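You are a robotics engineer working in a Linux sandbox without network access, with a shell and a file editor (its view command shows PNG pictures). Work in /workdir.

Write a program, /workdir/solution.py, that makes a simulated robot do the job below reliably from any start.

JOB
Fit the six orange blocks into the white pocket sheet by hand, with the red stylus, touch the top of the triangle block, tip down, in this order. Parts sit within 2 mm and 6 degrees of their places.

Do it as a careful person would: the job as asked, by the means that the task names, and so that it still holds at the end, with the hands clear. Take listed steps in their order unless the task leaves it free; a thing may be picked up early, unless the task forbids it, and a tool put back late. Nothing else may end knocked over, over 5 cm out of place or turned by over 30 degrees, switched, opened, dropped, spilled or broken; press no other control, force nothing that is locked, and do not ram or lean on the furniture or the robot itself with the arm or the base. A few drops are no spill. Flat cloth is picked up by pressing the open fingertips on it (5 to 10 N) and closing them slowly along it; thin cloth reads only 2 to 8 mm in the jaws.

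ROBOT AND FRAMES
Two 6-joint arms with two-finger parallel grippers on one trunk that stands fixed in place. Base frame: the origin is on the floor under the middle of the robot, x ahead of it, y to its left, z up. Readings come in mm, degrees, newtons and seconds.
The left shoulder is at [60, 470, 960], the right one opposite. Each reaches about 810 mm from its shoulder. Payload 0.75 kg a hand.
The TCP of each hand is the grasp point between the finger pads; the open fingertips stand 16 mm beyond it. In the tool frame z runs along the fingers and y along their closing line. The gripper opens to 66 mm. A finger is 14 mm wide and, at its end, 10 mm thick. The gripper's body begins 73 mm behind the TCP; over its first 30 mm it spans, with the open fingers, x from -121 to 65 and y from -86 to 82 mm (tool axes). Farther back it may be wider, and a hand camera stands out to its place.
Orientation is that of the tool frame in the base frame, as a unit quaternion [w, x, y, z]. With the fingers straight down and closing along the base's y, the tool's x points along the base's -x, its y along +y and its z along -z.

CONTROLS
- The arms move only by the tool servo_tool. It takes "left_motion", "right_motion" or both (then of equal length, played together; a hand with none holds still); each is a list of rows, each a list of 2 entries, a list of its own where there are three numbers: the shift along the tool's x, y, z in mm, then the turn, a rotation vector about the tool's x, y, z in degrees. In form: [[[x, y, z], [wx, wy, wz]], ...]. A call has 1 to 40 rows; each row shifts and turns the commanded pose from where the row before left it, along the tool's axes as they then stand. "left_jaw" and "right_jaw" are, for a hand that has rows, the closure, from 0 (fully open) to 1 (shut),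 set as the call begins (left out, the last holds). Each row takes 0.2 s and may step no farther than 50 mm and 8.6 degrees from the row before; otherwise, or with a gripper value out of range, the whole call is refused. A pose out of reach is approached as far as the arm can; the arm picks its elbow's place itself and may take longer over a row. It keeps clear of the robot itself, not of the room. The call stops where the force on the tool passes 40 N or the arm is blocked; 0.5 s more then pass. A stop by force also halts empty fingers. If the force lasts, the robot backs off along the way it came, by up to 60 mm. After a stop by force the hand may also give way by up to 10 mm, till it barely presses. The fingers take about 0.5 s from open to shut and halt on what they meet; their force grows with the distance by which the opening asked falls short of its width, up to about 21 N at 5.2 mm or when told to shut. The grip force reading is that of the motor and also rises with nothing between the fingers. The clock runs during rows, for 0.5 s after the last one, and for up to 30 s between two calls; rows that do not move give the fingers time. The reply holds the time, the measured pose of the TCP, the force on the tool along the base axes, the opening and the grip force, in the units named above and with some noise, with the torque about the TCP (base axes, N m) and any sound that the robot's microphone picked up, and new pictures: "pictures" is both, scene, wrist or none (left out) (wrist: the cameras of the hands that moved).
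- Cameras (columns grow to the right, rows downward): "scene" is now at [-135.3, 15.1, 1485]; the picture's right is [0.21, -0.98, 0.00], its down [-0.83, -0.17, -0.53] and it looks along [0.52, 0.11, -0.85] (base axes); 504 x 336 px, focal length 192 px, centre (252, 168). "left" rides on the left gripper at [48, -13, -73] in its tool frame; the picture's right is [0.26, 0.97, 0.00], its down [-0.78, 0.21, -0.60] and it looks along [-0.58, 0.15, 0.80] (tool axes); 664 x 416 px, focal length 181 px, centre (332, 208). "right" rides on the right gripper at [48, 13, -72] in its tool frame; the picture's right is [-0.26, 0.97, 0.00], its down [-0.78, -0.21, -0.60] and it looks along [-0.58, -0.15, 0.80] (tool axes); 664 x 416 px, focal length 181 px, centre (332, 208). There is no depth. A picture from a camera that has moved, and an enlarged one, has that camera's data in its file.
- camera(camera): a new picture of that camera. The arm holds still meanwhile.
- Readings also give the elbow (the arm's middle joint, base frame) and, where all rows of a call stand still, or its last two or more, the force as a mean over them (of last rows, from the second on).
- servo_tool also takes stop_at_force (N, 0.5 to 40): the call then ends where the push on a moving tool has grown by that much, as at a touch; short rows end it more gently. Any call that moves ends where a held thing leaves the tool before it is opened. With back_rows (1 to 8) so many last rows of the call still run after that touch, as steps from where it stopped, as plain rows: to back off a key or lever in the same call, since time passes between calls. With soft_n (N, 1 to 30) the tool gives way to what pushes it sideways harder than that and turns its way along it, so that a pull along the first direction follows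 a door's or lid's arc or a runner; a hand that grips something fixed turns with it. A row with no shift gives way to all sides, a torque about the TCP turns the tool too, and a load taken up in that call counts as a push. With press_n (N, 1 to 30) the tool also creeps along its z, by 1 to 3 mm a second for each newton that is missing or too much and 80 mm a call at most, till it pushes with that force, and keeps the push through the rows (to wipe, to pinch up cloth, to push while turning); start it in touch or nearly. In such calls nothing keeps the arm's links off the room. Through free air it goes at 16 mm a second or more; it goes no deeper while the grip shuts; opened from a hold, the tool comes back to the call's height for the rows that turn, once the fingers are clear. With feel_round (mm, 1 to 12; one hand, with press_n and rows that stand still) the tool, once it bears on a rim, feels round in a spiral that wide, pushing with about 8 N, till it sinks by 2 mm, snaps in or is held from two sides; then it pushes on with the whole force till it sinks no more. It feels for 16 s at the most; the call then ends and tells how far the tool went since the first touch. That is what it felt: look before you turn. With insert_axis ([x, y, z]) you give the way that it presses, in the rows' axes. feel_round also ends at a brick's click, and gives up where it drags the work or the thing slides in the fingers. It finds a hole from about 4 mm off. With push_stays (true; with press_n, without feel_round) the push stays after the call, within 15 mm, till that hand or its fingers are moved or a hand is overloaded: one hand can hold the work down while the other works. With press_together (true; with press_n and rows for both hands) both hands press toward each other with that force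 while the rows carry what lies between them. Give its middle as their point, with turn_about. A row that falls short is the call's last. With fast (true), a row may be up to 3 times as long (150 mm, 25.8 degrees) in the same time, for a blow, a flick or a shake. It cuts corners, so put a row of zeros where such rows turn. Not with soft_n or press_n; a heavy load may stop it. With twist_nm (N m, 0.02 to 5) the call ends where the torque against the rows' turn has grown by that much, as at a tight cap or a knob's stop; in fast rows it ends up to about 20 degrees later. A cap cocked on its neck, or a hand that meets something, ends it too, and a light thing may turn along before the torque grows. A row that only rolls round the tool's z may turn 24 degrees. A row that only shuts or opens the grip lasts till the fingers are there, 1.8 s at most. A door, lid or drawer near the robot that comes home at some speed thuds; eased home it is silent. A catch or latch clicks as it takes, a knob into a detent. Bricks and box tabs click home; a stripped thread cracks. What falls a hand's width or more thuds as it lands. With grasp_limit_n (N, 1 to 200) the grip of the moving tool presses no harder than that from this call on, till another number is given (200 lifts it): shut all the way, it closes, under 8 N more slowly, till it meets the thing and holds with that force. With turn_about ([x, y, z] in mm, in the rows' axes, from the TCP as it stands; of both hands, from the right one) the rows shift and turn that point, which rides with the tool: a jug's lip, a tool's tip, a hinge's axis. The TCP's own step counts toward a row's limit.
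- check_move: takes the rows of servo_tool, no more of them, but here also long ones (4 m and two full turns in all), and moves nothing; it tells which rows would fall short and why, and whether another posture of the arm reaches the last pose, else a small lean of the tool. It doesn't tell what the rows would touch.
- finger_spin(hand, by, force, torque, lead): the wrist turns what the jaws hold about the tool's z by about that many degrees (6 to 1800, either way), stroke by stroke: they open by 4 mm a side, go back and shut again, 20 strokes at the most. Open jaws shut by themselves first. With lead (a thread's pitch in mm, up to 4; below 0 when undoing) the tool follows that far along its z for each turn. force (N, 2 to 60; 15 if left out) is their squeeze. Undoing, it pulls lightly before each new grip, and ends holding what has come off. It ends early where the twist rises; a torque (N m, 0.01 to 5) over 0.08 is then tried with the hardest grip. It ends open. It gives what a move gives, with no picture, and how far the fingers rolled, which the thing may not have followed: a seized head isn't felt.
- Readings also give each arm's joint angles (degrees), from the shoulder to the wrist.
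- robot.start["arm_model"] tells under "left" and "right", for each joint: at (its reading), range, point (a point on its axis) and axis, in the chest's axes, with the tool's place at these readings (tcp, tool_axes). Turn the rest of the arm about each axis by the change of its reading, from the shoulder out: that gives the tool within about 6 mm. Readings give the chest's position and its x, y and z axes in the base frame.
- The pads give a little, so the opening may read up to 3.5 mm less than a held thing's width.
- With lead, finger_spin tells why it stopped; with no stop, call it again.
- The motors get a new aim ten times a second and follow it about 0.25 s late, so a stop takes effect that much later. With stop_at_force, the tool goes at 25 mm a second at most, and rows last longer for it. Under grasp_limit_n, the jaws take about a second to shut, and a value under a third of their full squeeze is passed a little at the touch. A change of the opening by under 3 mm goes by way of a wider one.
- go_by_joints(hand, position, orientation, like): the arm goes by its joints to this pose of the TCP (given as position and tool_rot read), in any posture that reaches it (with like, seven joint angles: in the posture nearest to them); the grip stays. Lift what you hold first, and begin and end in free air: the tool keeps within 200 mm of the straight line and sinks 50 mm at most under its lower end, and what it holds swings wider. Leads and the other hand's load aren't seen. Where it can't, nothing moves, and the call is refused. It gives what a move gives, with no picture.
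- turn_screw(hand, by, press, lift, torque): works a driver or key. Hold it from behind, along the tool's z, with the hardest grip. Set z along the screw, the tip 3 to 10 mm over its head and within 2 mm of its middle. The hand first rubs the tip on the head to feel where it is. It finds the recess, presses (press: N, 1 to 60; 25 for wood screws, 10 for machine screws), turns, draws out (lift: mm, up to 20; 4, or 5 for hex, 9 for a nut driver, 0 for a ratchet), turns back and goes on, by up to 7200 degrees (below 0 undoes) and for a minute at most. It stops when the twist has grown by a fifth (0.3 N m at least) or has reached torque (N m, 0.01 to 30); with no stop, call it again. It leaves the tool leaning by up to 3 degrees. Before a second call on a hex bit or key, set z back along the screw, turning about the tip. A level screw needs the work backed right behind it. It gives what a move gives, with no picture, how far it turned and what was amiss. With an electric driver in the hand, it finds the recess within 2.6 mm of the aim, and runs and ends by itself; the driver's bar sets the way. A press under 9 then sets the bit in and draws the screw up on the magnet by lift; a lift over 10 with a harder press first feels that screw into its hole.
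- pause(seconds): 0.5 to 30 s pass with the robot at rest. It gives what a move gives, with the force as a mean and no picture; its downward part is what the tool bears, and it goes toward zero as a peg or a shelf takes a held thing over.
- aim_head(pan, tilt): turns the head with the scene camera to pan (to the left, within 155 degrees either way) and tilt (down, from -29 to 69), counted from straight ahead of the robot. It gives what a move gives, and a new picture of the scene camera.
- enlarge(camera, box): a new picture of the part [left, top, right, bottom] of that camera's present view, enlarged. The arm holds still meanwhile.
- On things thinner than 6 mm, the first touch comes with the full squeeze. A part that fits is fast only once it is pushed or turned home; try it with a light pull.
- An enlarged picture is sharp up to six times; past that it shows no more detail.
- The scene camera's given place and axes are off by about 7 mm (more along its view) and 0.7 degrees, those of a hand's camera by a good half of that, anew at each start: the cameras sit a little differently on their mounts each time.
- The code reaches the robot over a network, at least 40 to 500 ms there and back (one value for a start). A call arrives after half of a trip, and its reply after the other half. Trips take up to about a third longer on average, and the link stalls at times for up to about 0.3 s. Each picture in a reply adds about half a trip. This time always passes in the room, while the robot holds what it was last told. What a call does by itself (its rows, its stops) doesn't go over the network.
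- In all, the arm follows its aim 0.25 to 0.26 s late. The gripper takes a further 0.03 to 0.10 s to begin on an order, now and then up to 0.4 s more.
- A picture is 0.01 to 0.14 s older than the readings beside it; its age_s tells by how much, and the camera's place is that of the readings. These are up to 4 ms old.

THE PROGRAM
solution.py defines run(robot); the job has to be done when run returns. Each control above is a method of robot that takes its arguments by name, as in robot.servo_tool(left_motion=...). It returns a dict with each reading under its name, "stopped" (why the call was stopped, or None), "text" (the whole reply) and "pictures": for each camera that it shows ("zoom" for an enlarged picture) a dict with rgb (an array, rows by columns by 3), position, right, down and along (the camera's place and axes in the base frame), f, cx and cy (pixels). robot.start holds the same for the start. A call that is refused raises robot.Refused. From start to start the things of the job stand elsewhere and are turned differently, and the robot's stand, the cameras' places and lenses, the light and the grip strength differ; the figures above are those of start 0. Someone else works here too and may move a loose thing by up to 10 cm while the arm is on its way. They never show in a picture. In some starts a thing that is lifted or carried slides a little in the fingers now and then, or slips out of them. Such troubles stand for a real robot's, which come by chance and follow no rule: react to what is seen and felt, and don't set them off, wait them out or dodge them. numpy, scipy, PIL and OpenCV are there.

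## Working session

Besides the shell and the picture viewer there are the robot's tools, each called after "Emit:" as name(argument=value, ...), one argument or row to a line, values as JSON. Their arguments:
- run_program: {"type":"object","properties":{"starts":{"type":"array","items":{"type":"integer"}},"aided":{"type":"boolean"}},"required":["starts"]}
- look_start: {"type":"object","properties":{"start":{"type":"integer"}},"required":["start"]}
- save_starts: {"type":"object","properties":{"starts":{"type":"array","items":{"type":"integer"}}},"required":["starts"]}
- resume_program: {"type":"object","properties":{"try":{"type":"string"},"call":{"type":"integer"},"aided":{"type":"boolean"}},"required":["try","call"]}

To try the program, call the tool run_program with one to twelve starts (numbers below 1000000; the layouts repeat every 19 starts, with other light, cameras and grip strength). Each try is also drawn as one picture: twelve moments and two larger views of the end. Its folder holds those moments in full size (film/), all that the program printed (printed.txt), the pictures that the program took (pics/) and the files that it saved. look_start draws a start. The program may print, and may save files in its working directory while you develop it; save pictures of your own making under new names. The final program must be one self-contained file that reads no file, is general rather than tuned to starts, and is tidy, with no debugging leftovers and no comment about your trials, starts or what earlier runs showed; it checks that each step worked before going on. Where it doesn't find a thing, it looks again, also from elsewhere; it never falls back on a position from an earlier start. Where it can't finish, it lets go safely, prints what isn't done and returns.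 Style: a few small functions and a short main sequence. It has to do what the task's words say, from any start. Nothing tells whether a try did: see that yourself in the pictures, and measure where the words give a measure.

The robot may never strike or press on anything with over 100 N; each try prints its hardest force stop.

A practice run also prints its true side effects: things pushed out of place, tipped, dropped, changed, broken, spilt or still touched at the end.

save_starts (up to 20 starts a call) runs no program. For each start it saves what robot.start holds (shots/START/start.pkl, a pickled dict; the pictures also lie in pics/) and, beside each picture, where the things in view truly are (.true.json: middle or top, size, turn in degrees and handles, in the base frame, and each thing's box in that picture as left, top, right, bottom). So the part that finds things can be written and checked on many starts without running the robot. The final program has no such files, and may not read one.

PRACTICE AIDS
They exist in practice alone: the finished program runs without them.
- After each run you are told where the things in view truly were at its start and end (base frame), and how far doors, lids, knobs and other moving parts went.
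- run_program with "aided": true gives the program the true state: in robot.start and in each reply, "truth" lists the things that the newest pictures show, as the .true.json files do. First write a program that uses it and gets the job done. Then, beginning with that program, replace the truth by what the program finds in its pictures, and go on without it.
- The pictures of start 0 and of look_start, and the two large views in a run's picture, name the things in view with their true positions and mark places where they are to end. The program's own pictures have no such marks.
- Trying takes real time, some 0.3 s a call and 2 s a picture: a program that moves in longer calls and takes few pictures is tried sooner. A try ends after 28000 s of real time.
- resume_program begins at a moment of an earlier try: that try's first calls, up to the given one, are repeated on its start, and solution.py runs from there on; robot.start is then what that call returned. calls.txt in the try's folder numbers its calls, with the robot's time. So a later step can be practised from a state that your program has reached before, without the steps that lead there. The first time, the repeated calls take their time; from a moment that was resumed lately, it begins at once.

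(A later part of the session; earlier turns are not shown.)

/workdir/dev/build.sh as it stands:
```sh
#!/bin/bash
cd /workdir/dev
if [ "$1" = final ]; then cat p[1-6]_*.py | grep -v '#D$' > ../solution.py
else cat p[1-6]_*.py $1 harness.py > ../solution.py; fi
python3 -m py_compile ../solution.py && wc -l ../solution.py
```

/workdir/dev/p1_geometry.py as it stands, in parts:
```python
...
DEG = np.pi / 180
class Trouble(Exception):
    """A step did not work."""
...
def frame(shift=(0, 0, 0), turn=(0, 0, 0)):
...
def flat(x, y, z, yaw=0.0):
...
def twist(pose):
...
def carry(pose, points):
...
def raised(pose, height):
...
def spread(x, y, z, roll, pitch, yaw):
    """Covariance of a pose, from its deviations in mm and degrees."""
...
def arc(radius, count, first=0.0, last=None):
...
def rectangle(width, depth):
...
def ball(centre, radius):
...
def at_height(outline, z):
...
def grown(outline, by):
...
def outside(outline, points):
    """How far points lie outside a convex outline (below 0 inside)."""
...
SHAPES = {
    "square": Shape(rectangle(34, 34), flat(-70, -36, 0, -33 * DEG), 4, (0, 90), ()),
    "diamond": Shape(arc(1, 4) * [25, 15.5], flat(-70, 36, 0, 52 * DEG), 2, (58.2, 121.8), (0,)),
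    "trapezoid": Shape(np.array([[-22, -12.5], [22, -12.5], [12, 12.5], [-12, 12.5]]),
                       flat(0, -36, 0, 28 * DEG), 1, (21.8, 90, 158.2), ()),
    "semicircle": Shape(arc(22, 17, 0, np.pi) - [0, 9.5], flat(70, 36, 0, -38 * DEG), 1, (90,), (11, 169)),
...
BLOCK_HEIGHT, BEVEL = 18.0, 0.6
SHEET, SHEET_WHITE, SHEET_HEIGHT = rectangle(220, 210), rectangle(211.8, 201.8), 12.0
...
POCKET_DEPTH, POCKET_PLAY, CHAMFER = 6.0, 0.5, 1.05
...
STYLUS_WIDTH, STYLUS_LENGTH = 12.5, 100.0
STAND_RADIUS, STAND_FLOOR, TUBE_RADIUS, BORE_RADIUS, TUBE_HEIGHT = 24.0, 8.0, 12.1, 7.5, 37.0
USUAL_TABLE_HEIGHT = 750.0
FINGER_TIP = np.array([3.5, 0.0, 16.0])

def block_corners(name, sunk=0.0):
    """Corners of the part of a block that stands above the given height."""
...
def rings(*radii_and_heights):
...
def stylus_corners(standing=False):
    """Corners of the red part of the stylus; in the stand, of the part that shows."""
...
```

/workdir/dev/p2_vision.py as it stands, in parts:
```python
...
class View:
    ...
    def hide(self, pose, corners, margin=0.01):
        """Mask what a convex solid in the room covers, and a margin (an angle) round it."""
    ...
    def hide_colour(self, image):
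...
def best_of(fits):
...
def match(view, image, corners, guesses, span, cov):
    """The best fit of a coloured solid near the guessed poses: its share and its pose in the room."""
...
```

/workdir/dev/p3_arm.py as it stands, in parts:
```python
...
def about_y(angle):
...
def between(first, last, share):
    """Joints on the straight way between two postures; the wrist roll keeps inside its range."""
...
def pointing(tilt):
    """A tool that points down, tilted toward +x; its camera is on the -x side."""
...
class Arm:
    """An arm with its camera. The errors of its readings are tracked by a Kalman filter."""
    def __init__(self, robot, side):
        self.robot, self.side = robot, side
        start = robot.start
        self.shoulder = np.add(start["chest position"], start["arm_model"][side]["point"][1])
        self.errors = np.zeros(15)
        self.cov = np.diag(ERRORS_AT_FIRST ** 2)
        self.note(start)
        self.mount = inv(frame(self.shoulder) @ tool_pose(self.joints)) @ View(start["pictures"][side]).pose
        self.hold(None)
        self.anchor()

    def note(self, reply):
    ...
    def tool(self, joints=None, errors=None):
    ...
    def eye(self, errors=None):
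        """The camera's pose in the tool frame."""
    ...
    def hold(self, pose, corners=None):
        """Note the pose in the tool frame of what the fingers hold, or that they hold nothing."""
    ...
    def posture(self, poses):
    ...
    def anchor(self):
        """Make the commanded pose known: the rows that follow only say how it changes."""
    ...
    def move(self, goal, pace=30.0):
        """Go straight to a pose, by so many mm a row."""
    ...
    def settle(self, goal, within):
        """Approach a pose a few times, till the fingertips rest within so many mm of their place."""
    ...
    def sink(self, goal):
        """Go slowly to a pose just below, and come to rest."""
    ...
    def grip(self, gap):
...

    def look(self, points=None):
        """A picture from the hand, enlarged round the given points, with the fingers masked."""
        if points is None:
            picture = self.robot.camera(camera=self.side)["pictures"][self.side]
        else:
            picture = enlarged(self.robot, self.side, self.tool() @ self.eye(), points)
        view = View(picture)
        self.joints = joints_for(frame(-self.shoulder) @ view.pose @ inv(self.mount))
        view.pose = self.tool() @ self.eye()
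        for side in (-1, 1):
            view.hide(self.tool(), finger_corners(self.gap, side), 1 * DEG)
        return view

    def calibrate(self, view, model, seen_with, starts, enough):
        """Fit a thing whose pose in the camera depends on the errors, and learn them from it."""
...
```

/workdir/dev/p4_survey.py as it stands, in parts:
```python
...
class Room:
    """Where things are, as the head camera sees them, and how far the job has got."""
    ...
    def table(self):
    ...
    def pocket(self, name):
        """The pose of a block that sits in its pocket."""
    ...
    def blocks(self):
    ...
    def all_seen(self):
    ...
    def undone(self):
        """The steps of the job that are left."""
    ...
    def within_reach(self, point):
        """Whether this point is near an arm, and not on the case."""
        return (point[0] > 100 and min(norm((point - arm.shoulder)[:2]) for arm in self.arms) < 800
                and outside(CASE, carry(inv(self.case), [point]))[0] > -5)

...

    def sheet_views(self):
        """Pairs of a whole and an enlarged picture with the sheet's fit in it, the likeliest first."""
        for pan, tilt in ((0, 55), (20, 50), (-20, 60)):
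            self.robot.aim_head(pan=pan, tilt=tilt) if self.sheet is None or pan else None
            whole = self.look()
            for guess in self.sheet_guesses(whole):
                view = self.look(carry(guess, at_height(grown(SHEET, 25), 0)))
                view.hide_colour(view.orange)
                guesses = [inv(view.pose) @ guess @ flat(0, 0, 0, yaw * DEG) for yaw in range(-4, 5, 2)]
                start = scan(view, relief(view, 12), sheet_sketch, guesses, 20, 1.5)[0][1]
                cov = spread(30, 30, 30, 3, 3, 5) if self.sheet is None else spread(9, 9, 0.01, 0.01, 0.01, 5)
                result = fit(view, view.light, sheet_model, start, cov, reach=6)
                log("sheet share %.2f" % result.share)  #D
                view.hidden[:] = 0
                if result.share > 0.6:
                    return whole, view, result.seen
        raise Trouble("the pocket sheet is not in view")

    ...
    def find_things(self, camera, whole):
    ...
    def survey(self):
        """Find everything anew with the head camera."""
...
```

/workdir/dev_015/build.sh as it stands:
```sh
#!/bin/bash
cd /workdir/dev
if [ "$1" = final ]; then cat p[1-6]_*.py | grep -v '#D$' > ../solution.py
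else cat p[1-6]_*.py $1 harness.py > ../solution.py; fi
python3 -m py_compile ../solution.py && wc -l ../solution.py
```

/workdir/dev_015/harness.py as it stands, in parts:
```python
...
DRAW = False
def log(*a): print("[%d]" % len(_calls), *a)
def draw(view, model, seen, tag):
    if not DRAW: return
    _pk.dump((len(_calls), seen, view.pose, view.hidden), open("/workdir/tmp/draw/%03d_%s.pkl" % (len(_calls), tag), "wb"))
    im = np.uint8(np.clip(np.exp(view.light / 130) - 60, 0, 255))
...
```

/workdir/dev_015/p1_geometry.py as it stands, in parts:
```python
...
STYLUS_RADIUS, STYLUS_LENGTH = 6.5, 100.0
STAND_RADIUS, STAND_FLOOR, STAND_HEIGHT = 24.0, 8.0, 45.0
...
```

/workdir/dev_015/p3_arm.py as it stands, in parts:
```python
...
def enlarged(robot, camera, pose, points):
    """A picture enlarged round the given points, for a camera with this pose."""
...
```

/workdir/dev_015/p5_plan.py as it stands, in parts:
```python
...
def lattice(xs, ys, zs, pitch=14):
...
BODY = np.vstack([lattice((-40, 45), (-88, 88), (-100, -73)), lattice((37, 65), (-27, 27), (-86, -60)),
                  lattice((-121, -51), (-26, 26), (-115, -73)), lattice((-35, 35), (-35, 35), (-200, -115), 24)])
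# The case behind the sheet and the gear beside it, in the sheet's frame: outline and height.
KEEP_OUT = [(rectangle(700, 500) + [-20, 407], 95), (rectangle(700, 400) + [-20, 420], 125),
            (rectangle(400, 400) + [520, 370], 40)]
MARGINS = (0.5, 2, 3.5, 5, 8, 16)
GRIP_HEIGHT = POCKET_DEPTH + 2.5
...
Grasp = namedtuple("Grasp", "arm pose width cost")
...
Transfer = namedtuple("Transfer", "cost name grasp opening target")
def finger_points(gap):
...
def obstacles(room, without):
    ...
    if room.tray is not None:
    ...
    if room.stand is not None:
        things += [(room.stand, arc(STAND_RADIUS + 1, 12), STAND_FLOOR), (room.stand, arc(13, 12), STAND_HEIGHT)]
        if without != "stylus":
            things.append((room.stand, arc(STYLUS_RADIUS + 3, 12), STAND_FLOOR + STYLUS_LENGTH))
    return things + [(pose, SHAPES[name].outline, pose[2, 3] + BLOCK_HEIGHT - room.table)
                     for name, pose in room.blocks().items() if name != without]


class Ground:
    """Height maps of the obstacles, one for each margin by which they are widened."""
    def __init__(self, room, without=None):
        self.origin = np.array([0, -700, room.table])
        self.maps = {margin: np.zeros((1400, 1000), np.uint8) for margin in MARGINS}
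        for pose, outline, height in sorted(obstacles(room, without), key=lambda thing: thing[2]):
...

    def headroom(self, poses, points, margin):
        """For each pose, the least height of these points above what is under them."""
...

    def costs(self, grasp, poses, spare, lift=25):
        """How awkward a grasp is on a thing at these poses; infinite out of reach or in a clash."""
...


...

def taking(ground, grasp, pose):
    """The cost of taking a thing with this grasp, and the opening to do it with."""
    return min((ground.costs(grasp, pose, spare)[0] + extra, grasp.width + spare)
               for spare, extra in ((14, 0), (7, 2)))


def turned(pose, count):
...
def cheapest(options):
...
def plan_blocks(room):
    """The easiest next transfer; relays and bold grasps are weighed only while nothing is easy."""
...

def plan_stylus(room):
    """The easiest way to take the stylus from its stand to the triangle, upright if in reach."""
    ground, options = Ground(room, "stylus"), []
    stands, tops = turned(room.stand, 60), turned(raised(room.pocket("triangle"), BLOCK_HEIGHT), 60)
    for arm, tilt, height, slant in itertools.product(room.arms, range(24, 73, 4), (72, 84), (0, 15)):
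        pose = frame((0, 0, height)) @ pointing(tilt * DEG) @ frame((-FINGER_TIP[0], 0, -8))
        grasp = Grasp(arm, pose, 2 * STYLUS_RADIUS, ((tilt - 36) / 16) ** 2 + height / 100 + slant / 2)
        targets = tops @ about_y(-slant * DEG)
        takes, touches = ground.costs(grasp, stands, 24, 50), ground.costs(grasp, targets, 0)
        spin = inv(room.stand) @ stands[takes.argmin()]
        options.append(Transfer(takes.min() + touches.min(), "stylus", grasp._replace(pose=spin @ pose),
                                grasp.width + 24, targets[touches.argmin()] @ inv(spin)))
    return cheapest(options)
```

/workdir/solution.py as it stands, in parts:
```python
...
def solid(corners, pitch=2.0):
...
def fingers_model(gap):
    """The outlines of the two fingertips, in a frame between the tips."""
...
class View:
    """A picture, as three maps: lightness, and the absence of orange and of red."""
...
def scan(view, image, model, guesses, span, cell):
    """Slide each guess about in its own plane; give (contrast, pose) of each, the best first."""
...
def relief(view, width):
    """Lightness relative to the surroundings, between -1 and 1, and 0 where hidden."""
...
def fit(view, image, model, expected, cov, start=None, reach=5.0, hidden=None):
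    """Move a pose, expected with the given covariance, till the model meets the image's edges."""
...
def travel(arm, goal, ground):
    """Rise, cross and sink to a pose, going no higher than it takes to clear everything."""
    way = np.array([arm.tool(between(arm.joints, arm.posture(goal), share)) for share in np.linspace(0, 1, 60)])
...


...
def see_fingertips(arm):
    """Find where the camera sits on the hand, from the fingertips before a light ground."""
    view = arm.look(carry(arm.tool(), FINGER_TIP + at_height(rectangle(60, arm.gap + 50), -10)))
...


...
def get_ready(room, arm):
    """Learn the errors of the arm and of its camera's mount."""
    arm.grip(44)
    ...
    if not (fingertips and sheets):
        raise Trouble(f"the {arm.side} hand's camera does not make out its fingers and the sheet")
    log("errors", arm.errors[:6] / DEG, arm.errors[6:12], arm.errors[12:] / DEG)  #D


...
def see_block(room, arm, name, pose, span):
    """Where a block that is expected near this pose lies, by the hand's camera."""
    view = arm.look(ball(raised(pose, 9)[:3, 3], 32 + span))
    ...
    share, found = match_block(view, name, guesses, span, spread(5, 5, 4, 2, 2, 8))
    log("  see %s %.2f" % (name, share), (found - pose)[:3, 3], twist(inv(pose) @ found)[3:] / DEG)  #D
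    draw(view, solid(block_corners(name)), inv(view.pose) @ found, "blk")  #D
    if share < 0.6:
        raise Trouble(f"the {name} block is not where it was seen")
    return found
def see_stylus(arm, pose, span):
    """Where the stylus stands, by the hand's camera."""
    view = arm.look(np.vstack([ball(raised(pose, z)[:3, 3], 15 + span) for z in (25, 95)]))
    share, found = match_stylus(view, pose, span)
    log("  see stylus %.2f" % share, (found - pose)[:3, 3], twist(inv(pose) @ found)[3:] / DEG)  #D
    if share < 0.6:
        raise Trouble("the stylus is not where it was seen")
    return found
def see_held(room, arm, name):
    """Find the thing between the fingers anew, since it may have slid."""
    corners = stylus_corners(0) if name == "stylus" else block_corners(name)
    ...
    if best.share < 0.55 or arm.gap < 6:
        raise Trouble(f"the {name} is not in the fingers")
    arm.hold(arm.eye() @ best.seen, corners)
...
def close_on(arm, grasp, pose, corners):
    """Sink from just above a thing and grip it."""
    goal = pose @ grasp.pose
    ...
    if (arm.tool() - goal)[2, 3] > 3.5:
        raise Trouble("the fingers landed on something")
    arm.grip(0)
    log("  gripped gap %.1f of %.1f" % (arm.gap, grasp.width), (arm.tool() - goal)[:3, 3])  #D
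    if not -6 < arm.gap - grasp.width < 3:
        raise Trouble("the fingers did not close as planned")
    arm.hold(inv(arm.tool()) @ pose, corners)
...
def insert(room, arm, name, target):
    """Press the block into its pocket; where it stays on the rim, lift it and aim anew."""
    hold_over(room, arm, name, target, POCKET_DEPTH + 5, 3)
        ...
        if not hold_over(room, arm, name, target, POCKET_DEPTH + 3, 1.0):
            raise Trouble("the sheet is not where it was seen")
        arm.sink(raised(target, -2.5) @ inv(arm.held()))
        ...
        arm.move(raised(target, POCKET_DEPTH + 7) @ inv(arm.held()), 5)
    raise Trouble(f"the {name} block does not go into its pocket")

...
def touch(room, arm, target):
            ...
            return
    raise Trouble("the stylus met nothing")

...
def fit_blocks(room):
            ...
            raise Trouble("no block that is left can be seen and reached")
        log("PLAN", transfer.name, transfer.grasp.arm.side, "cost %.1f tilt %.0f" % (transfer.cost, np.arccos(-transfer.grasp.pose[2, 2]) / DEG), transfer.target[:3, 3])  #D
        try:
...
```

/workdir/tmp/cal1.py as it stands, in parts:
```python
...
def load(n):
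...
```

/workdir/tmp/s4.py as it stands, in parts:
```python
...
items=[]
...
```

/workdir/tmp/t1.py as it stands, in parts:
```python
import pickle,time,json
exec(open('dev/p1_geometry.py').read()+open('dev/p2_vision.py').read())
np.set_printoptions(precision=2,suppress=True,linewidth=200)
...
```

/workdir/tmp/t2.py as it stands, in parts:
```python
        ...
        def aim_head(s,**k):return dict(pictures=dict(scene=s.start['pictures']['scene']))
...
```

```bash
cd /workdir && python3 - <<'E'
def sub(f,a,b,n=1):
    s=open(f).read();assert s.count(a)>=1,(f,a);open(f,'w').write(s.replace(a,b))
f='dev/p1_geometry.py'
sub(f,'''USUAL_TABLE_HEIGHT = 750.0
''','''# The trainer's case, in the frame of the sheet that lies before it.
CASE = rectangle(700, 500) + [-20, 407]
USUAL_TABLE_HEIGHT = 750.0
''')
f='dev/p4_survey.py'
sub(f,'''    def look(self, points=None):
        """A picture from the head, enlarged round the given points."""
        if points is None:
            view = View(self.robot.camera(camera="scene")["pictures"]["scene"])
            self.head = view.pose
        else:
            view = View(enlarged(self.robot, "scene", self.head @ self.mount, points))
        view.pose = view.pose @ self.mount
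        return view
''','''    def overview(self, pan, tilt):
        view = View(self.robot.aim_head(pan=pan, tilt=tilt)["pictures"]["scene"])
        self.head, view.pose = view.pose, view.pose @ self.mount
        return view

    def look(self, points):
        """A picture from the head, enlarged round the given points."""
        view = View(enlarged(self.robot, "scene", self.head @ self.mount, points))
        view.pose = view.pose @ self.mount
        return view
''')
sub(f,'''    def sheet_views(self):
        """Pairs of a whole and an enlarged picture with the sheet's fit in it, the likeliest first."""
        for pan, tilt in ((0, 55), (20, 50), (-20, 60)):
            self.robot.aim_head(pan=pan, tilt=tilt) if self.sheet is None or pan else None
            whole = self.look()
''','''    def sheet_views(self):
        """A whole and an enlarged picture that show the sheet, and its pose in the camera."""
        for pan, tilt in ((0, 55), (20, 50), (-20, 60)):
            whole = self.overview(pan, tilt)
''')
f='dev/p5_plan.py'
sub(f,'''# The case behind the sheet and the gear beside it, in the sheet's frame: outline and height.
KEEP_OUT = [(rectangle(700, 500) + [-20, 407], 95), (rectangle(700, 400) + [-20, 420], 125),
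            (rectangle(400, 400) + [520, 370], 40)]
''','''# The case, the knobs on it and the gear beside it: outline and height.
KEEP_OUT = [(CASE, 95), (rectangle(700, 400) + [-20, 420], 125), (rectangle(400, 400) + [520, 370], 40)]
''')
sub(f,'''        things += [(room.stand, arc(STAND_RADIUS + 1, 12), STAND_FLOOR), (room.stand, arc(13, 12), STAND_HEIGHT)]
        if without != "stylus":
            things.append((room.stand, arc(STYLUS_RADIUS + 3, 12), STAND_FLOOR + STYLUS_LENGTH))
''','''        things.append((room.stand, arc(STAND_RADIUS + 1, 12), STAND_FLOOR))
        things.append((room.stand, arc(TUBE_RADIUS + 1, 12), STAND_FLOOR + TUBE_HEIGHT))
        if without != "stylus":
            things.append((room.stand, arc(BORE_RADIUS + 2, 12), STAND_FLOOR + STYLUS_LENGTH))
''')
sub(f,'''        self.origin = np.array([0, -700, room.table])
''','''        self.origin, self.attempts = np.array([0, -700, room.table]), room.attempts
''')
sub(f,'''def taking(ground, grasp, pose):
    """The cost of taking a thing with this grasp, and the opening to do it with."""
    return min((ground.costs(grasp, pose, spare)[0] + extra, grasp.width + spare)
               for spare, extra in ((14, 0), (7, 2)))
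''','''def taking(ground, grasp, pose):
    """The cost of taking a block with this grasp, and the opening to do it with."""
    cost, spare = min((ground.costs(grasp, pose, spare)[0] + extra, spare) for spare, extra in ((14, 0), (7, 2)))
    return cost + ground.repeats(grasp, pose), grasp.width + spare
''')
sub(f,'''    def costs(self, grasp, poses''','''    def repeats(self, grasp, pose):
        """A cost for grasps like those tried at the same place before, so that others get their turn."""
        gaps = [twist(inv(tool) @ pose @ grasp.pose) for arm, tool in self.attempts if arm is grasp.arm]
        return 3 * sum(norm(gap[:3]) < 10 and norm(gap[3:]) < 12 * DEG for gap in gaps)

    def costs(self, grasp, poses''')
s=open(f).read()
s=s[:s.index('def plan_stylus')]+'''def plan_stylus(room):
    """The easiest way to take the stylus to the triangle, there upright if that is in reach."""
    if room.stylus is None:
        return None
    ground, options = Ground(room, "stylus"), []
    spins, tops = turned(room.stylus, 60), turned(raised(room.pocket("triangle"), BLOCK_HEIGHT), 60)
    for arm, tilt, height, slant in itertools.product(room.arms, range(24, 73, 4), (72, 84), (0, 15)):
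        pose = frame((0, 0, height)) @ pointing(tilt * DEG) @ frame((-FINGER_TIP[0], 0, -8))
        grasp = Grasp(arm, pose, STYLUS_WIDTH, ((tilt - 36) / 16) ** 2 + height / 100 + slant / 2)
        targets = tops @ about_y(-slant * DEG)
        takes, touches = ground.costs(grasp, spins, 24, 50), ground.costs(grasp, targets, 0)
        spin = spins[takes.argmin()]
        cost, turn = takes.min() + touches.min() + ground.repeats(grasp, spin), inv(room.stylus) @ spin
        options.append(Transfer(cost, "stylus", grasp._replace(pose=turn @ pose), grasp.width + 24,
                                targets[touches.argmin()] @ inv(turn)))
    return cheapest(options)
'''
open(f,'w').write(s)
E
cat > dev/p6_skills.py <<'E'


# ---------------------------------------------------------------- moving and looking

def travel(arm, goal, ground):
    """Rise, cross and sink to a pose, going no higher than it takes to clear everything."""
    last = arm.posture(goal)
    way = np.array([arm.tool(between(arm.joints, last, share)) for share in np.linspace(0, 1, 60)])
    lack = 11 - ground.headroom(way, np.vstack([BODY, finger_points(arm.gap), arm.load]), 16)
    level = (way[:, 2, 3] + lack)[lack > 0].max(initial=0)
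    for pose in (arm.tool(), goal):
        if pose[2, 3] < level - 1:
            arm.move(raised(pose, level - pose[2, 3]))
    arm.move(goal)


def parking(arm):
    return frame(arm.shoulder + [250, 0, 70]) @ pointing(0)


def park(room, arm):
    travel(arm, parking(arm), Ground(room))
    arm.anchor()


def viewpoint(room, arm, place, height, turn):
    """A pose in reach from which the hand's camera sees a place on the table."""
    way = (place - arm.shoulder)[:2]
    x, y = arm.shoulder[:2] + way * min(1 - 60 / norm(way), 590 / norm(way))
    return flat(x, y, room.table + height, np.arctan2(way[1], way[0]) + turn * DEG) @ pointing(15 * DEG)


def see_fingertips(arm):
    """Find where the camera sits on the hand, from the fingertips before a light ground."""
    view = arm.look(carry(arm.tool(), FINGER_TIP + at_height(rectangle(60, arm.gap + 50), -10)))
    view.hidden[:] = 0
    model = fingers_model(arm.gap)
    guesses = [inv(arm.eye()) @ frame(FINGER_TIP + [0, 0, z]) for z in range(-12, 13, 2)]
    starts = [seen for _, seen in scan(view, relief(view, 25), model, guesses, 14, 0.5)[:2]]
    return arm.calibrate(view, model, lambda errors: inv(arm.eye(errors)) @ frame(FINGER_TIP), starts, 0.5)


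def see_sheet(room, arm, span=15):
    """Correct the arm's errors by the sheet, which is searched for within the span."""
    view = arm.look(carry(room.sheet, at_height(grown(SHEET, 5 + span / 2), 0)))
    view.hide_colour(np.minimum(view.orange, view.red))
    guesses = [inv(view.pose) @ room.sheet @ flat(0, 0, z * span / 4, yaw * DEG)
               for yaw in np.arange(-span / 5, span / 5 + 1, 1.5) for z in (-1, 0, 1)]
    starts = [None] + [seen for _, seen in scan(view, relief(view, 10), sheet_sketch, guesses, span, 2.0)[:2]]

    def seen_with(errors):
        return inv(arm.tool(errors=errors) @ arm.eye(errors)) @ room.sheet
    return arm.calibrate(view, sheet_model, seen_with, starts, 0.65)


def see_block(arm, name, pose, span):
    """Where a block that is expected near this pose lies, by the hand's camera."""
    view = arm.look(ball(raised(pose, 9)[:3, 3], 32 + span))
    guesses = [pose @ flat(0, 0, 0, yaw * DEG) for yaw in range(-12, 13, 4)]
    share, found = match(view, view.orange, block_corners(name), guesses, span, spread(5, 5, 4, 2, 2, 8))
    log("  see %s %.2f" % (name, share), (found - pose)[:3, 3], twist(inv(pose) @ found)[3:] / DEG)  #D
    draw(view, solid(block_corners(name)), inv(view.pose) @ found, "blk")  #D
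    if share < 0.6:
        raise Trouble(f"the {name} block is not where it was seen")
    return found


def see_stylus(arm, pose, span):
    """Where the stylus stands, by the hand's camera."""
    view = arm.look(np.vstack([ball(raised(pose, z)[:3, 3], 15 + span) for z in (25, 95)]))
    share, found = match(view, view.red, stylus_corners(True), [pose], span, spread(5, 5, 2, 1, 1, 0.01))
    log("  see stylus %.2f" % share, (found - pose)[:3, 3], twist(inv(pose) @ found)[3:] / DEG)  #D
    draw(view, solid(stylus_corners(True)), inv(view.pose) @ found, "sty")  #D
    if share < 0.55:
        raise Trouble("the stylus is not where it was seen")
    return found


def see_stand(arm, pose, span):
    """Where the empty stand is, by the hand's camera."""
    view = arm.look(ball(raised(pose, 12)[:3, 3], 35 + span))
    view.hide(arm.tool() @ arm.held(), rings((3, 0), (8, 17), (8, STYLUS_LENGTH)))
    starts = [inv(view.pose) @ pose @ frame(shift) for shift in lattice((-span, span), (-span, span), (0, 0), 4)]
    best = best_of(fit(view, view.light, stand_model, start, spread(5, 5, 3, 0.5, 0.5, 0.01), reach=8, signed=False)
                   for start in starts)
    log("  see stand %.2f" % best.share, (view.pose @ best.seen - pose)[:3, 3])  #D
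    draw(view, stand_model, best.seen, "stand")  #D
    if best.share < 0.5:
        raise Trouble("the stand is not where it was seen")
    return view.pose @ best.seen


def see_held(room, arm, name):
    """Find the thing between the fingers anew, since it may have slid."""
    corners = stylus_corners() if name == "stylus" else block_corners(name)
    view = arm.look(np.vstack([ball(point, 12) for point in carry(arm.tool() @ arm.held(), corners)]))
    for other, pose in room.blocks().items():
        if name not in (other, "stylus"):
            view.hide(pose, block_corners(other))
    image = view.red if name == "stylus" else view.orange
    starts = [inv(view.pose) @ raised(view.pose @ arm.in_view, -slide) for slide in (0, 4, 8)]
    best = best_of(fit(view, image, solid(corners), start, spread(3, 3, 3, 5, 5, 5), reach=reach)
                   for start in starts for reach in (8, 40))
    log("  held %s %.2f gap %.1f" % (name, best.share, arm.gap), twist(inv(arm.in_view) @ best.seen) / [1, 1, 1, DEG, DEG, DEG])  #D
    draw(view, solid(corners), best.seen, "held")  #D
    if best.share < 0.55 or arm.gap < 6:
        raise Trouble(f"the {name} is not in the fingers")
    arm.hold(arm.eye() @ best.seen, corners)


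def learn_errors(room, arm):
    """Learn the errors of the arm and of its camera's mount."""
    arm.grip(44)
    fingertips = sheets = 0
    for height, turn in ((170, 0), (150, 25), (150, -25), (190, 10), (140, -10)):
        travel(arm, viewpoint(room, arm, room.sheet[:3, 3], height, turn), Ground(room))
        fingertips += see_fingertips(arm)
        sheets += see_sheet(room, arm, 60)
        if min(fingertips, sheets) >= 2:
            break
    park(room, arm)
    log("errors", arm.errors[:6] / DEG, arm.errors[6:12], arm.errors[12:] / DEG)  #D
    if not (fingertips and sheets):
        raise Trouble(f"the {arm.side} hand's camera does not make out its fingers and the sheet")


def look_round(room):
    """Survey the table with the head; search with the hands for what that does not show."""
    room.survey()
    for arm in room.arms[::-1]:
        for y in (0.8, 0.4, 0.0):
            if not room.all_seen():
                log("LOOKOUT", arm.side, y)  #D
                travel(arm, viewpoint(room, arm, np.array([380, y * arm.shoulder[1], 0]), 220, 0), Ground(room))
                room.find_things(arm, arm.look())
        if norm((arm.tool() - parking(arm))[:3, 3]) > 50:
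            park(room, arm)


# ---------------------------------------------------------------- handling

def close_on(arm, grasp, pose, corners):
    """Sink from just above a thing and grip it."""
    goal = pose @ grasp.pose
    arm.sink(goal)
    short = (arm.tool() - goal)[2, 3]
    log("  sunk", (arm.tool() - goal)[:3, 3])  #D
    if short > 2:
        arm.sink(raised(goal, 0.5 - short))
        log("  sunk", (arm.tool() - goal)[:3, 3])  #D
    if (arm.tool() - goal)[2, 3] > 3.5:
        raise Trouble("the fingers landed on something")
    arm.grip(0)
    log("  gripped gap %.1f of %.1f" % (arm.gap, grasp.width), (arm.tool() - goal)[:3, 3])  #D
    if not -6 < arm.gap - grasp.width < 3:
        raise Trouble("the fingers did not close as planned")
    arm.hold(inv(arm.tool()) @ pose, corners)
    arm.origin = arm.joints, arm.held()


def origin(arm):
    """The pose that the held thing was taken from."""
    joints, held = arm.origin
    return arm.tool(joints) @ held


def let_go(arm, grasp):
    arm.grip(max(arm.gap + 4, grasp.width + 10))
    arm.hold(None)
    arm.move(raised(arm.tool(), 30), 10)


def bring(room, arm, name, target, height):
    travel(arm, raised(target, height) @ inv(arm.held()), Ground(room, name))


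def hover(room, arm, name, target, height, within):
    """Hold the thing just over its place, by where it now lies in the fingers."""
    see_held(room, arm, name)
    arm.settle(raised(target, height) @ inv(arm.held()), within)


def hover_on_sheet(room, arm, name, target, height, within):
    if not (see_sheet(room, arm) or see_sheet(room, arm, 30)):
        raise Trouble("the sheet is not where it was seen")
    hover(room, arm, name, target, height, within)


def press(arm, target, depth):
    """Aim the held thing so far below its place; give how high above that place it comes to rest."""
    arm.sink(raised(target, -depth) @ inv(arm.held()))
    log("  pressed", depth, twist(inv(target) @ arm.tool() @ arm.held()) / [1, 1, 1, DEG, DEG, DEG])  #D
    return (arm.tool() @ arm.held() - target)[2, 3]


def take_block(room, transfer):
    name, grasp = transfer.name, transfer.grasp
    arm, pose = grasp.arm, room.loose[name]
    arm.grip(transfer.opening)
    travel(arm, raised(pose @ grasp.pose, 35), Ground(room))
    for span, within in ((18, 4), (5, 2)):
        pose = see_block(arm, name, pose, span)
        arm.settle(raised(pose @ grasp.pose, 14), within)
    close_on(arm, grasp, pose, block_corners(name))
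    see_held(room, arm, name)


def insert(room, arm, name, target):
    """Press the block into its pocket; where it stays on the rim, lift it and aim anew."""
    hover_on_sheet(room, arm, name, target, POCKET_DEPTH + 6, 3)
    for _ in range(6):
        hover_on_sheet(room, arm, name, target, POCKET_DEPTH + 3.5, 1.0)
        if press(arm, target, 2.5) < 3:
            return
        arm.move(raised(target, POCKET_DEPTH + 7) @ inv(arm.held()), 5)
    raise Trouble(f"the {name} block does not go into its pocket")


def move_block(room, transfer):
    """Bring a block to its pocket, or to the spot where it waits for another grasp."""
    name, arm, target = transfer.name, transfer.grasp.arm, transfer.target
    take_block(room, transfer)
    bring(room, arm, name, target, 28)
    if norm((target - room.pocket(name))[:3, 3]) < 1:
        insert(room, arm, name, target)
    else:
        see_sheet(room, arm)
        hover(room, arm, name, target, 8, 2.5)
        press(arm, target, 3)
    room.loose[name] = target


def take_stylus(room, transfer):
    grasp, pose = transfer.grasp, room.stylus
    arm, above = grasp.arm, STYLUS_LENGTH + 18 - grasp.pose[2, 3]
    arm.grip(transfer.opening)
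    travel(arm, raised(pose @ grasp.pose, above + 10), Ground(room))
    for span, height in ((18, above), (5, 10)):
        pose = see_stylus(arm, pose, span)
        arm.settle(raised(pose @ grasp.pose, height), 2)
    close_on(arm, grasp, pose, stylus_corners())
    see_held(room, arm, "stylus")
    arm.move(raised(arm.tool(), TUBE_HEIGHT + 18), 5)
    see_held(room, arm, "stylus")


def touch(room, arm, target):
    """Set the tip of the stylus on the triangle block: the arm stays behind its aim once it is there."""
    bring(room, arm, "stylus", target, 25)
    for height in (12, 6):
        hover_on_sheet(room, arm, "stylus", target, height, 2.5)
    for depth in (5, 8, 11):
        if press(arm, target, depth) + depth > 5:
            room.robot.pause(seconds=1.5)
            return
    raise Trouble("the stylus met nothing")


def put_back(room, arm):
    """Set the stylus into the bore of its stand."""
    pose = origin(arm)
    bring(room, arm, "stylus", pose, TUBE_HEIGHT + 25)
    for span, height in ((8, 14), (4, 6), (4, 6), (4, 6)):
        pose = see_stand(arm, pose, span)
        hover(room, arm, "stylus", pose, TUBE_HEIGHT + height, 1.5)
        if height < 10:
            if press(arm, pose, 1) < 15:
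                return
            arm.move(raised(pose, TUBE_HEIGHT + 14) @ inv(arm.held()), 5)
    raise Trouble("the stylus does not go into its stand")


def use_stylus(room, transfer):
    arm = transfer.grasp.arm
    take_stylus(room, transfer)
    if not room.touched:
        touch(room, arm, transfer.target)
        room.touched = True
    put_back(room, arm)


def take_back(room, arm, name):
    """Set a thing that is still in the fingers down where it was taken from."""
    if len(arm.load) and arm.gap > 6:
        clear = TUBE_HEIGHT + 15 if name == "stylus" else 15
        bring(room, arm, name, origin(arm), clear + 10)
        arm.settle(raised(origin(arm), clear) @ inv(arm.held()), 2)
        press(arm, origin(arm), 1)


def tried(action, *arguments):
    """Whether a step went through; if not, say why."""
    try:
        action(*arguments)
    except Trouble as trouble:
        log("TROUBLE", trouble)  #D
        print("Trouble:", trouble)
        return False
    return True


# ---------------------------------------------------------------- the job

def get_ready(room):
    for arm in room.arms:
        arm.move(parking(arm))
    room.survey()
    for arm in room.arms:
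        learn_errors(room, arm)


def next_step(room):
    """Move the next block or, once all sit, use the stylus; end with the hand empty and parked."""
    plan, action = (plan_stylus, use_stylus) if len(room.seated) == len(SHAPES) else (plan_blocks, move_block)
    transfer = plan(room)
    if transfer is None:
        raise Trouble("nothing that is left can be seen and reached")
    arm, pose = transfer.grasp.arm, room.loose.get(transfer.name, room.stylus)
    log("PLAN", transfer.name, arm.side, "cost %.1f tilt %.0f" % (transfer.cost, np.arccos(-transfer.grasp.pose[2, 2]) / DEG), transfer.target[:3, 3])  #D
    room.attempts.append((arm, pose @ transfer.grasp.pose))
    if not tried(action, room, transfer):
        tried(take_back, room, arm, transfer.name)
    tried(let_go, arm, transfer.grasp)
    park(room, arm)


def run(robot):
    room = Room(robot, [Arm(robot, side) for side in ("left", "right")])
    try:
        get_ready(room)
        look_round(room)
        while room.undone() and len(room.attempts) < 30:
            next_step(room)
            look_round(room)
    except (Trouble, robot.Refused) as trouble:
        print("Stopped:", trouble)
    print("Not done: " + ", ".join(room.undone()) if room.undone() else "Done.")
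E
python3 - <<'E'
s=open('/workdir/dev/harness.py').read()
s=s.replace('def log(*a): print("[%d]" % len(_calls), *a)','''def log(*a):
    if DRAW: print("[%d]" % len(_calls), *a)
    else:
        with open("log.txt", "a") as f: print("[%d]" % len(_calls), *a, file=f)''')
open('/workdir/dev/harness.py','w').write(s)
s=open('/workdir/dev/p3_arm.py').read()
s=s.replace("""        self.hold(None)
        self.anchor()
""","""        self.origin = None
        self.hold(None)
        self.anchor()
""")
open('/workdir/dev/p3_arm.py','w').write(s)
E
dev/build.sh; python3 -m pyflakes solution.py 2>/dev/null | head
```

```text
1329 ../solution.py
```

```bash
cd /workdir && python3 - <<'E'
def sub(f,a,b,n=1):
    s=open(f).read();assert s.count(a)>=1,(f,a);open(f,'w').write(s.replace(a,b))
f='dev/p6_skills.py'
sub(f,'''    close_on(arm, grasp, pose, stylus_corners())
    see_held(room, arm, "stylus")
''','''    close_on(arm, grasp, pose, stylus_corners())
''')
sub(f,'''def tried(action, *arguments):
    """Whether a step went through; if not, say why."""
    try:
        action(*arguments)
    except Trouble as trouble:''','''def tried(room, action, *arguments):
    """Whether a step went through; if not, say why."""
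    try:
        action(*arguments)
    except (Trouble, room.robot.Refused) as trouble:''')
sub(f,'''    if not tried(action, room, transfer):
        tried(take_back, room, arm, transfer.name)
    tried(let_go, arm, transfer.grasp)
    park(room, arm)
''','''    if not tried(room, action, room, transfer):
        tried(room, take_back, room, arm, transfer.name)
    tried(room, let_go, arm, transfer.grasp)
    tried(room, park, room, arm)
''')
E
dev/build.sh
cat > tmp/t5.py <<'E'
# offline smoke test of the survey on the first calls of a recorded run
import sys,pickle,cv2
sys.path.insert(0,'/workdir');import solution as S
S.DRAW=True
start,calls=pickle.load(open('/workdir/runs/015_start4/calls.pkl','rb'))
def dec(i):
    r=dict(calls[i][2]);r['pictures']={c:{**p,'rgb':cv2.imdecode(p['rgb'],1)} for c,p in r['pictures'].items()};return r
import numpy as np
class R:
    Refused=KeyError
    def __init__(s):s.start=start
    def go_by_joints(s,**k):return dec(0)
    def aim_head(s,**k):return dec(5)
    def enlarge(s,camera,box):
        c=[i for i in range(5,16) if calls[i][0]=='enlarge'];i=min(c,key=lambda i:abs(np.subtract(calls[i][1]['box'],box)).sum());print('enl',i,box,calls[i][1]['box']);return dec(i)
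r=R();room=S.Room(r,[S.Arm(r,s) for s in('left','right')]);room.survey();room.survey();print(S.plan_blocks(room)[:2],S.plan_stylus(room)[:2],room.undone())
E
python3 tmp/t5.py
```

```text
1328 ../solution.py
enl 6 [176, 144, 261, 201] [176, 144, 261, 201]
[0] sheet share 0.95
[0]   tray 1.29 [ 331.86 -135.2   756.3 ]
enl 7 [368, 88, 452, 144] [368, 88, 452, 144]
enl 8 [300, 95, 384, 151] [300, 95, 384, 151]
enl 9 [246, 143, 330, 199] [246, 143, 330, 199]
enl 10 [275, 144, 359, 200] [275, 144, 359, 200]
enl 11 [239, 156, 323, 212] [239, 156, 323, 212]
[0]   pentagon 1.00 [372.29 -92.72 760.21] yaw 26.7 lean 1.9 next 0.52
[0]   trapezoid 1.00 [ 365.   -198.75  759.97] yaw -103.5 lean 0.3 next 0.6
[0]   diamond 0.98 [ 294.74 -135.19  760.29] yaw -5.6 lean 0.4 next 0.49
[0]   semicircle 0.91 [ 227.61 -106.99  755.82] yaw -86.8 lean 4.5 next 0.55
[0]   triangle 0.88 [ 330.27 -308.15  755.94] yaw 88.0 lean 1.6 next 0.53
[0]   square 0.72 [ 427.17 -178.33  755.57] yaw 14.4 lean 4.5 next 0.58
enl 13 [327, 55, 411, 111] [327, 55, 411, 111]
[0]   stylus 0.13 [ 761.57 -480.13  764.43]
[0]   stylus 0.11 [ 758.95 -570.46  764.46]
[0]   stylus 0.02 [ 751.5  -516.35  764.3 ]
enl 15 [243, 105, 327, 161] [243, 105, 327, 161]
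[0]   stylus 0.25 [ 479.94 -155.18  764.35]
[0]   stylus 0.97 [ 464.25 -108.3   764.25]
[0] survey: sheet [353.81 104.59 768.3 ] -89.88 seated [] loose ['diamond', 'pentagon', 'semicircle', 'square', 'trapezoid', 'triangle']
enl 6 [175, 143, 263, 201] [176, 144, 261, 201]
[0] sheet share 0.95
[0]   tray 1.29 [ 331.86 -135.2   756.3 ]
enl 7 [368, 88, 452, 144] [368, 88, 452, 144]
enl 8 [300, 95, 384, 151] [300, 95, 384, 151]
enl 9 [246, 143, 330, 199] [246, 143, 330, 199]
enl 10 [275, 144, 359, 200] [275, 144, 359, 200]
enl 11 [239, 156, 323, 212] [239, 156, 323, 212]
[0]   pentagon 1.00 [372.29 -92.72 760.21] yaw 26.7 lean 1.9 next 0.52
[0]   trapezoid 1.00 [ 365.   -198.75  759.97] yaw -103.5 lean 0.3 next 0.6
[0]   diamond 0.98 [ 294.74 -135.19  760.29] yaw -5.6 lean 0.4 next 0.49
[0]   semicircle 0.91 [ 227.61 -106.99  755.82] yaw -86.8 lean 4.5 next 0.55
[0]   triangle 0.88 [ 330.27 -308.15  755.94] yaw 88.0 lean 1.6 next 0.53
[0]   square 0.72 [ 427.17 -178.33  755.57] yaw 14.4 lean 4.5 next 0.58
enl 15 [243, 105, 327, 161] [243, 105, 327, 161]
[0]   stylus 0.97 [ 464.25 -108.3   764.25]
[0] survey: sheet [353.81 104.59 768.3 ] -89.88 seated [] loose ['diamond', 'pentagon', 'semicircle', 'square', 'trapezoid', 'triangle']
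(np.float64(0.1734911813981445), 'pentagon') (np.float64(1.801358944365372), 'stylus') ['fit the square block', 'fit the diamond block', 'fit the trapezoid block', 'fit the semicircle block', 'fit the pentagon block', 'fit the triangle block', 'touch the triangle block']
```

```bash
cd /workdir && python3 - <<'E'
def sub(f,a,b,n=1):
    s=open(f).read();assert s.count(a)>=1,(f,a);open(f,'w').write(s.replace(a,b))
sub('dev/p1_geometry.py','''# The trainer's case, in the frame of the sheet that lies before it.
CASE = rectangle(700, 500) + [-20, 407]
''','''# The case behind the sheet, the knobs on it and the gear beside it: outline and height.
KEEP_OUT = [(rectangle(700, 500) + [-20, 407], 95), (rectangle(700, 400) + [-20, 420], 125),
            (rectangle(700, 400) + [670, 370], 40)]
''')
sub('dev/p5_plan.py','''# The case, the knobs on it and the gear beside it: outline and height.
KEEP_OUT = [(CASE, 95), (rectangle(700, 400) + [-20, 420], 125), (rectangle(400, 400) + [520, 370], 40)]
''','')
sub('dev/p4_survey.py','''        """Whether this point is near an arm, and not on the case."""''','''        """Whether this point is near an arm, on the open part of the table."""''')
sub('dev/p4_survey.py','''                and outside(CASE, carry(inv(self.case), [point]))[0] > -5)''','''                and all(outside(outline, carry(inv(self.case), [point]))[0] > -5 for outline, _ in KEEP_OUT))''')
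E
dev/build.sh; python3 tmp/t5.py | tail -3
```

```text
1327 ../solution.py
[0]   stylus 0.97 [ 464.25 -108.3   764.25]
[0] survey: sheet [353.81 104.59 768.3 ] -89.88 seated [] loose ['diamond', 'pentagon', 'semicircle', 'square', 'trapezoid', 'triangle']
(np.float64(0.1734911813981445), 'pentagon') (np.float64(1.801358944365372), 'stylus') ['fit the square block', 'fit the diamond block', 'fit the trapezoid block', 'fit the semicircle block', 'fit the pentagon block', 'fit the triangle block', 'touch the triangle block']
```

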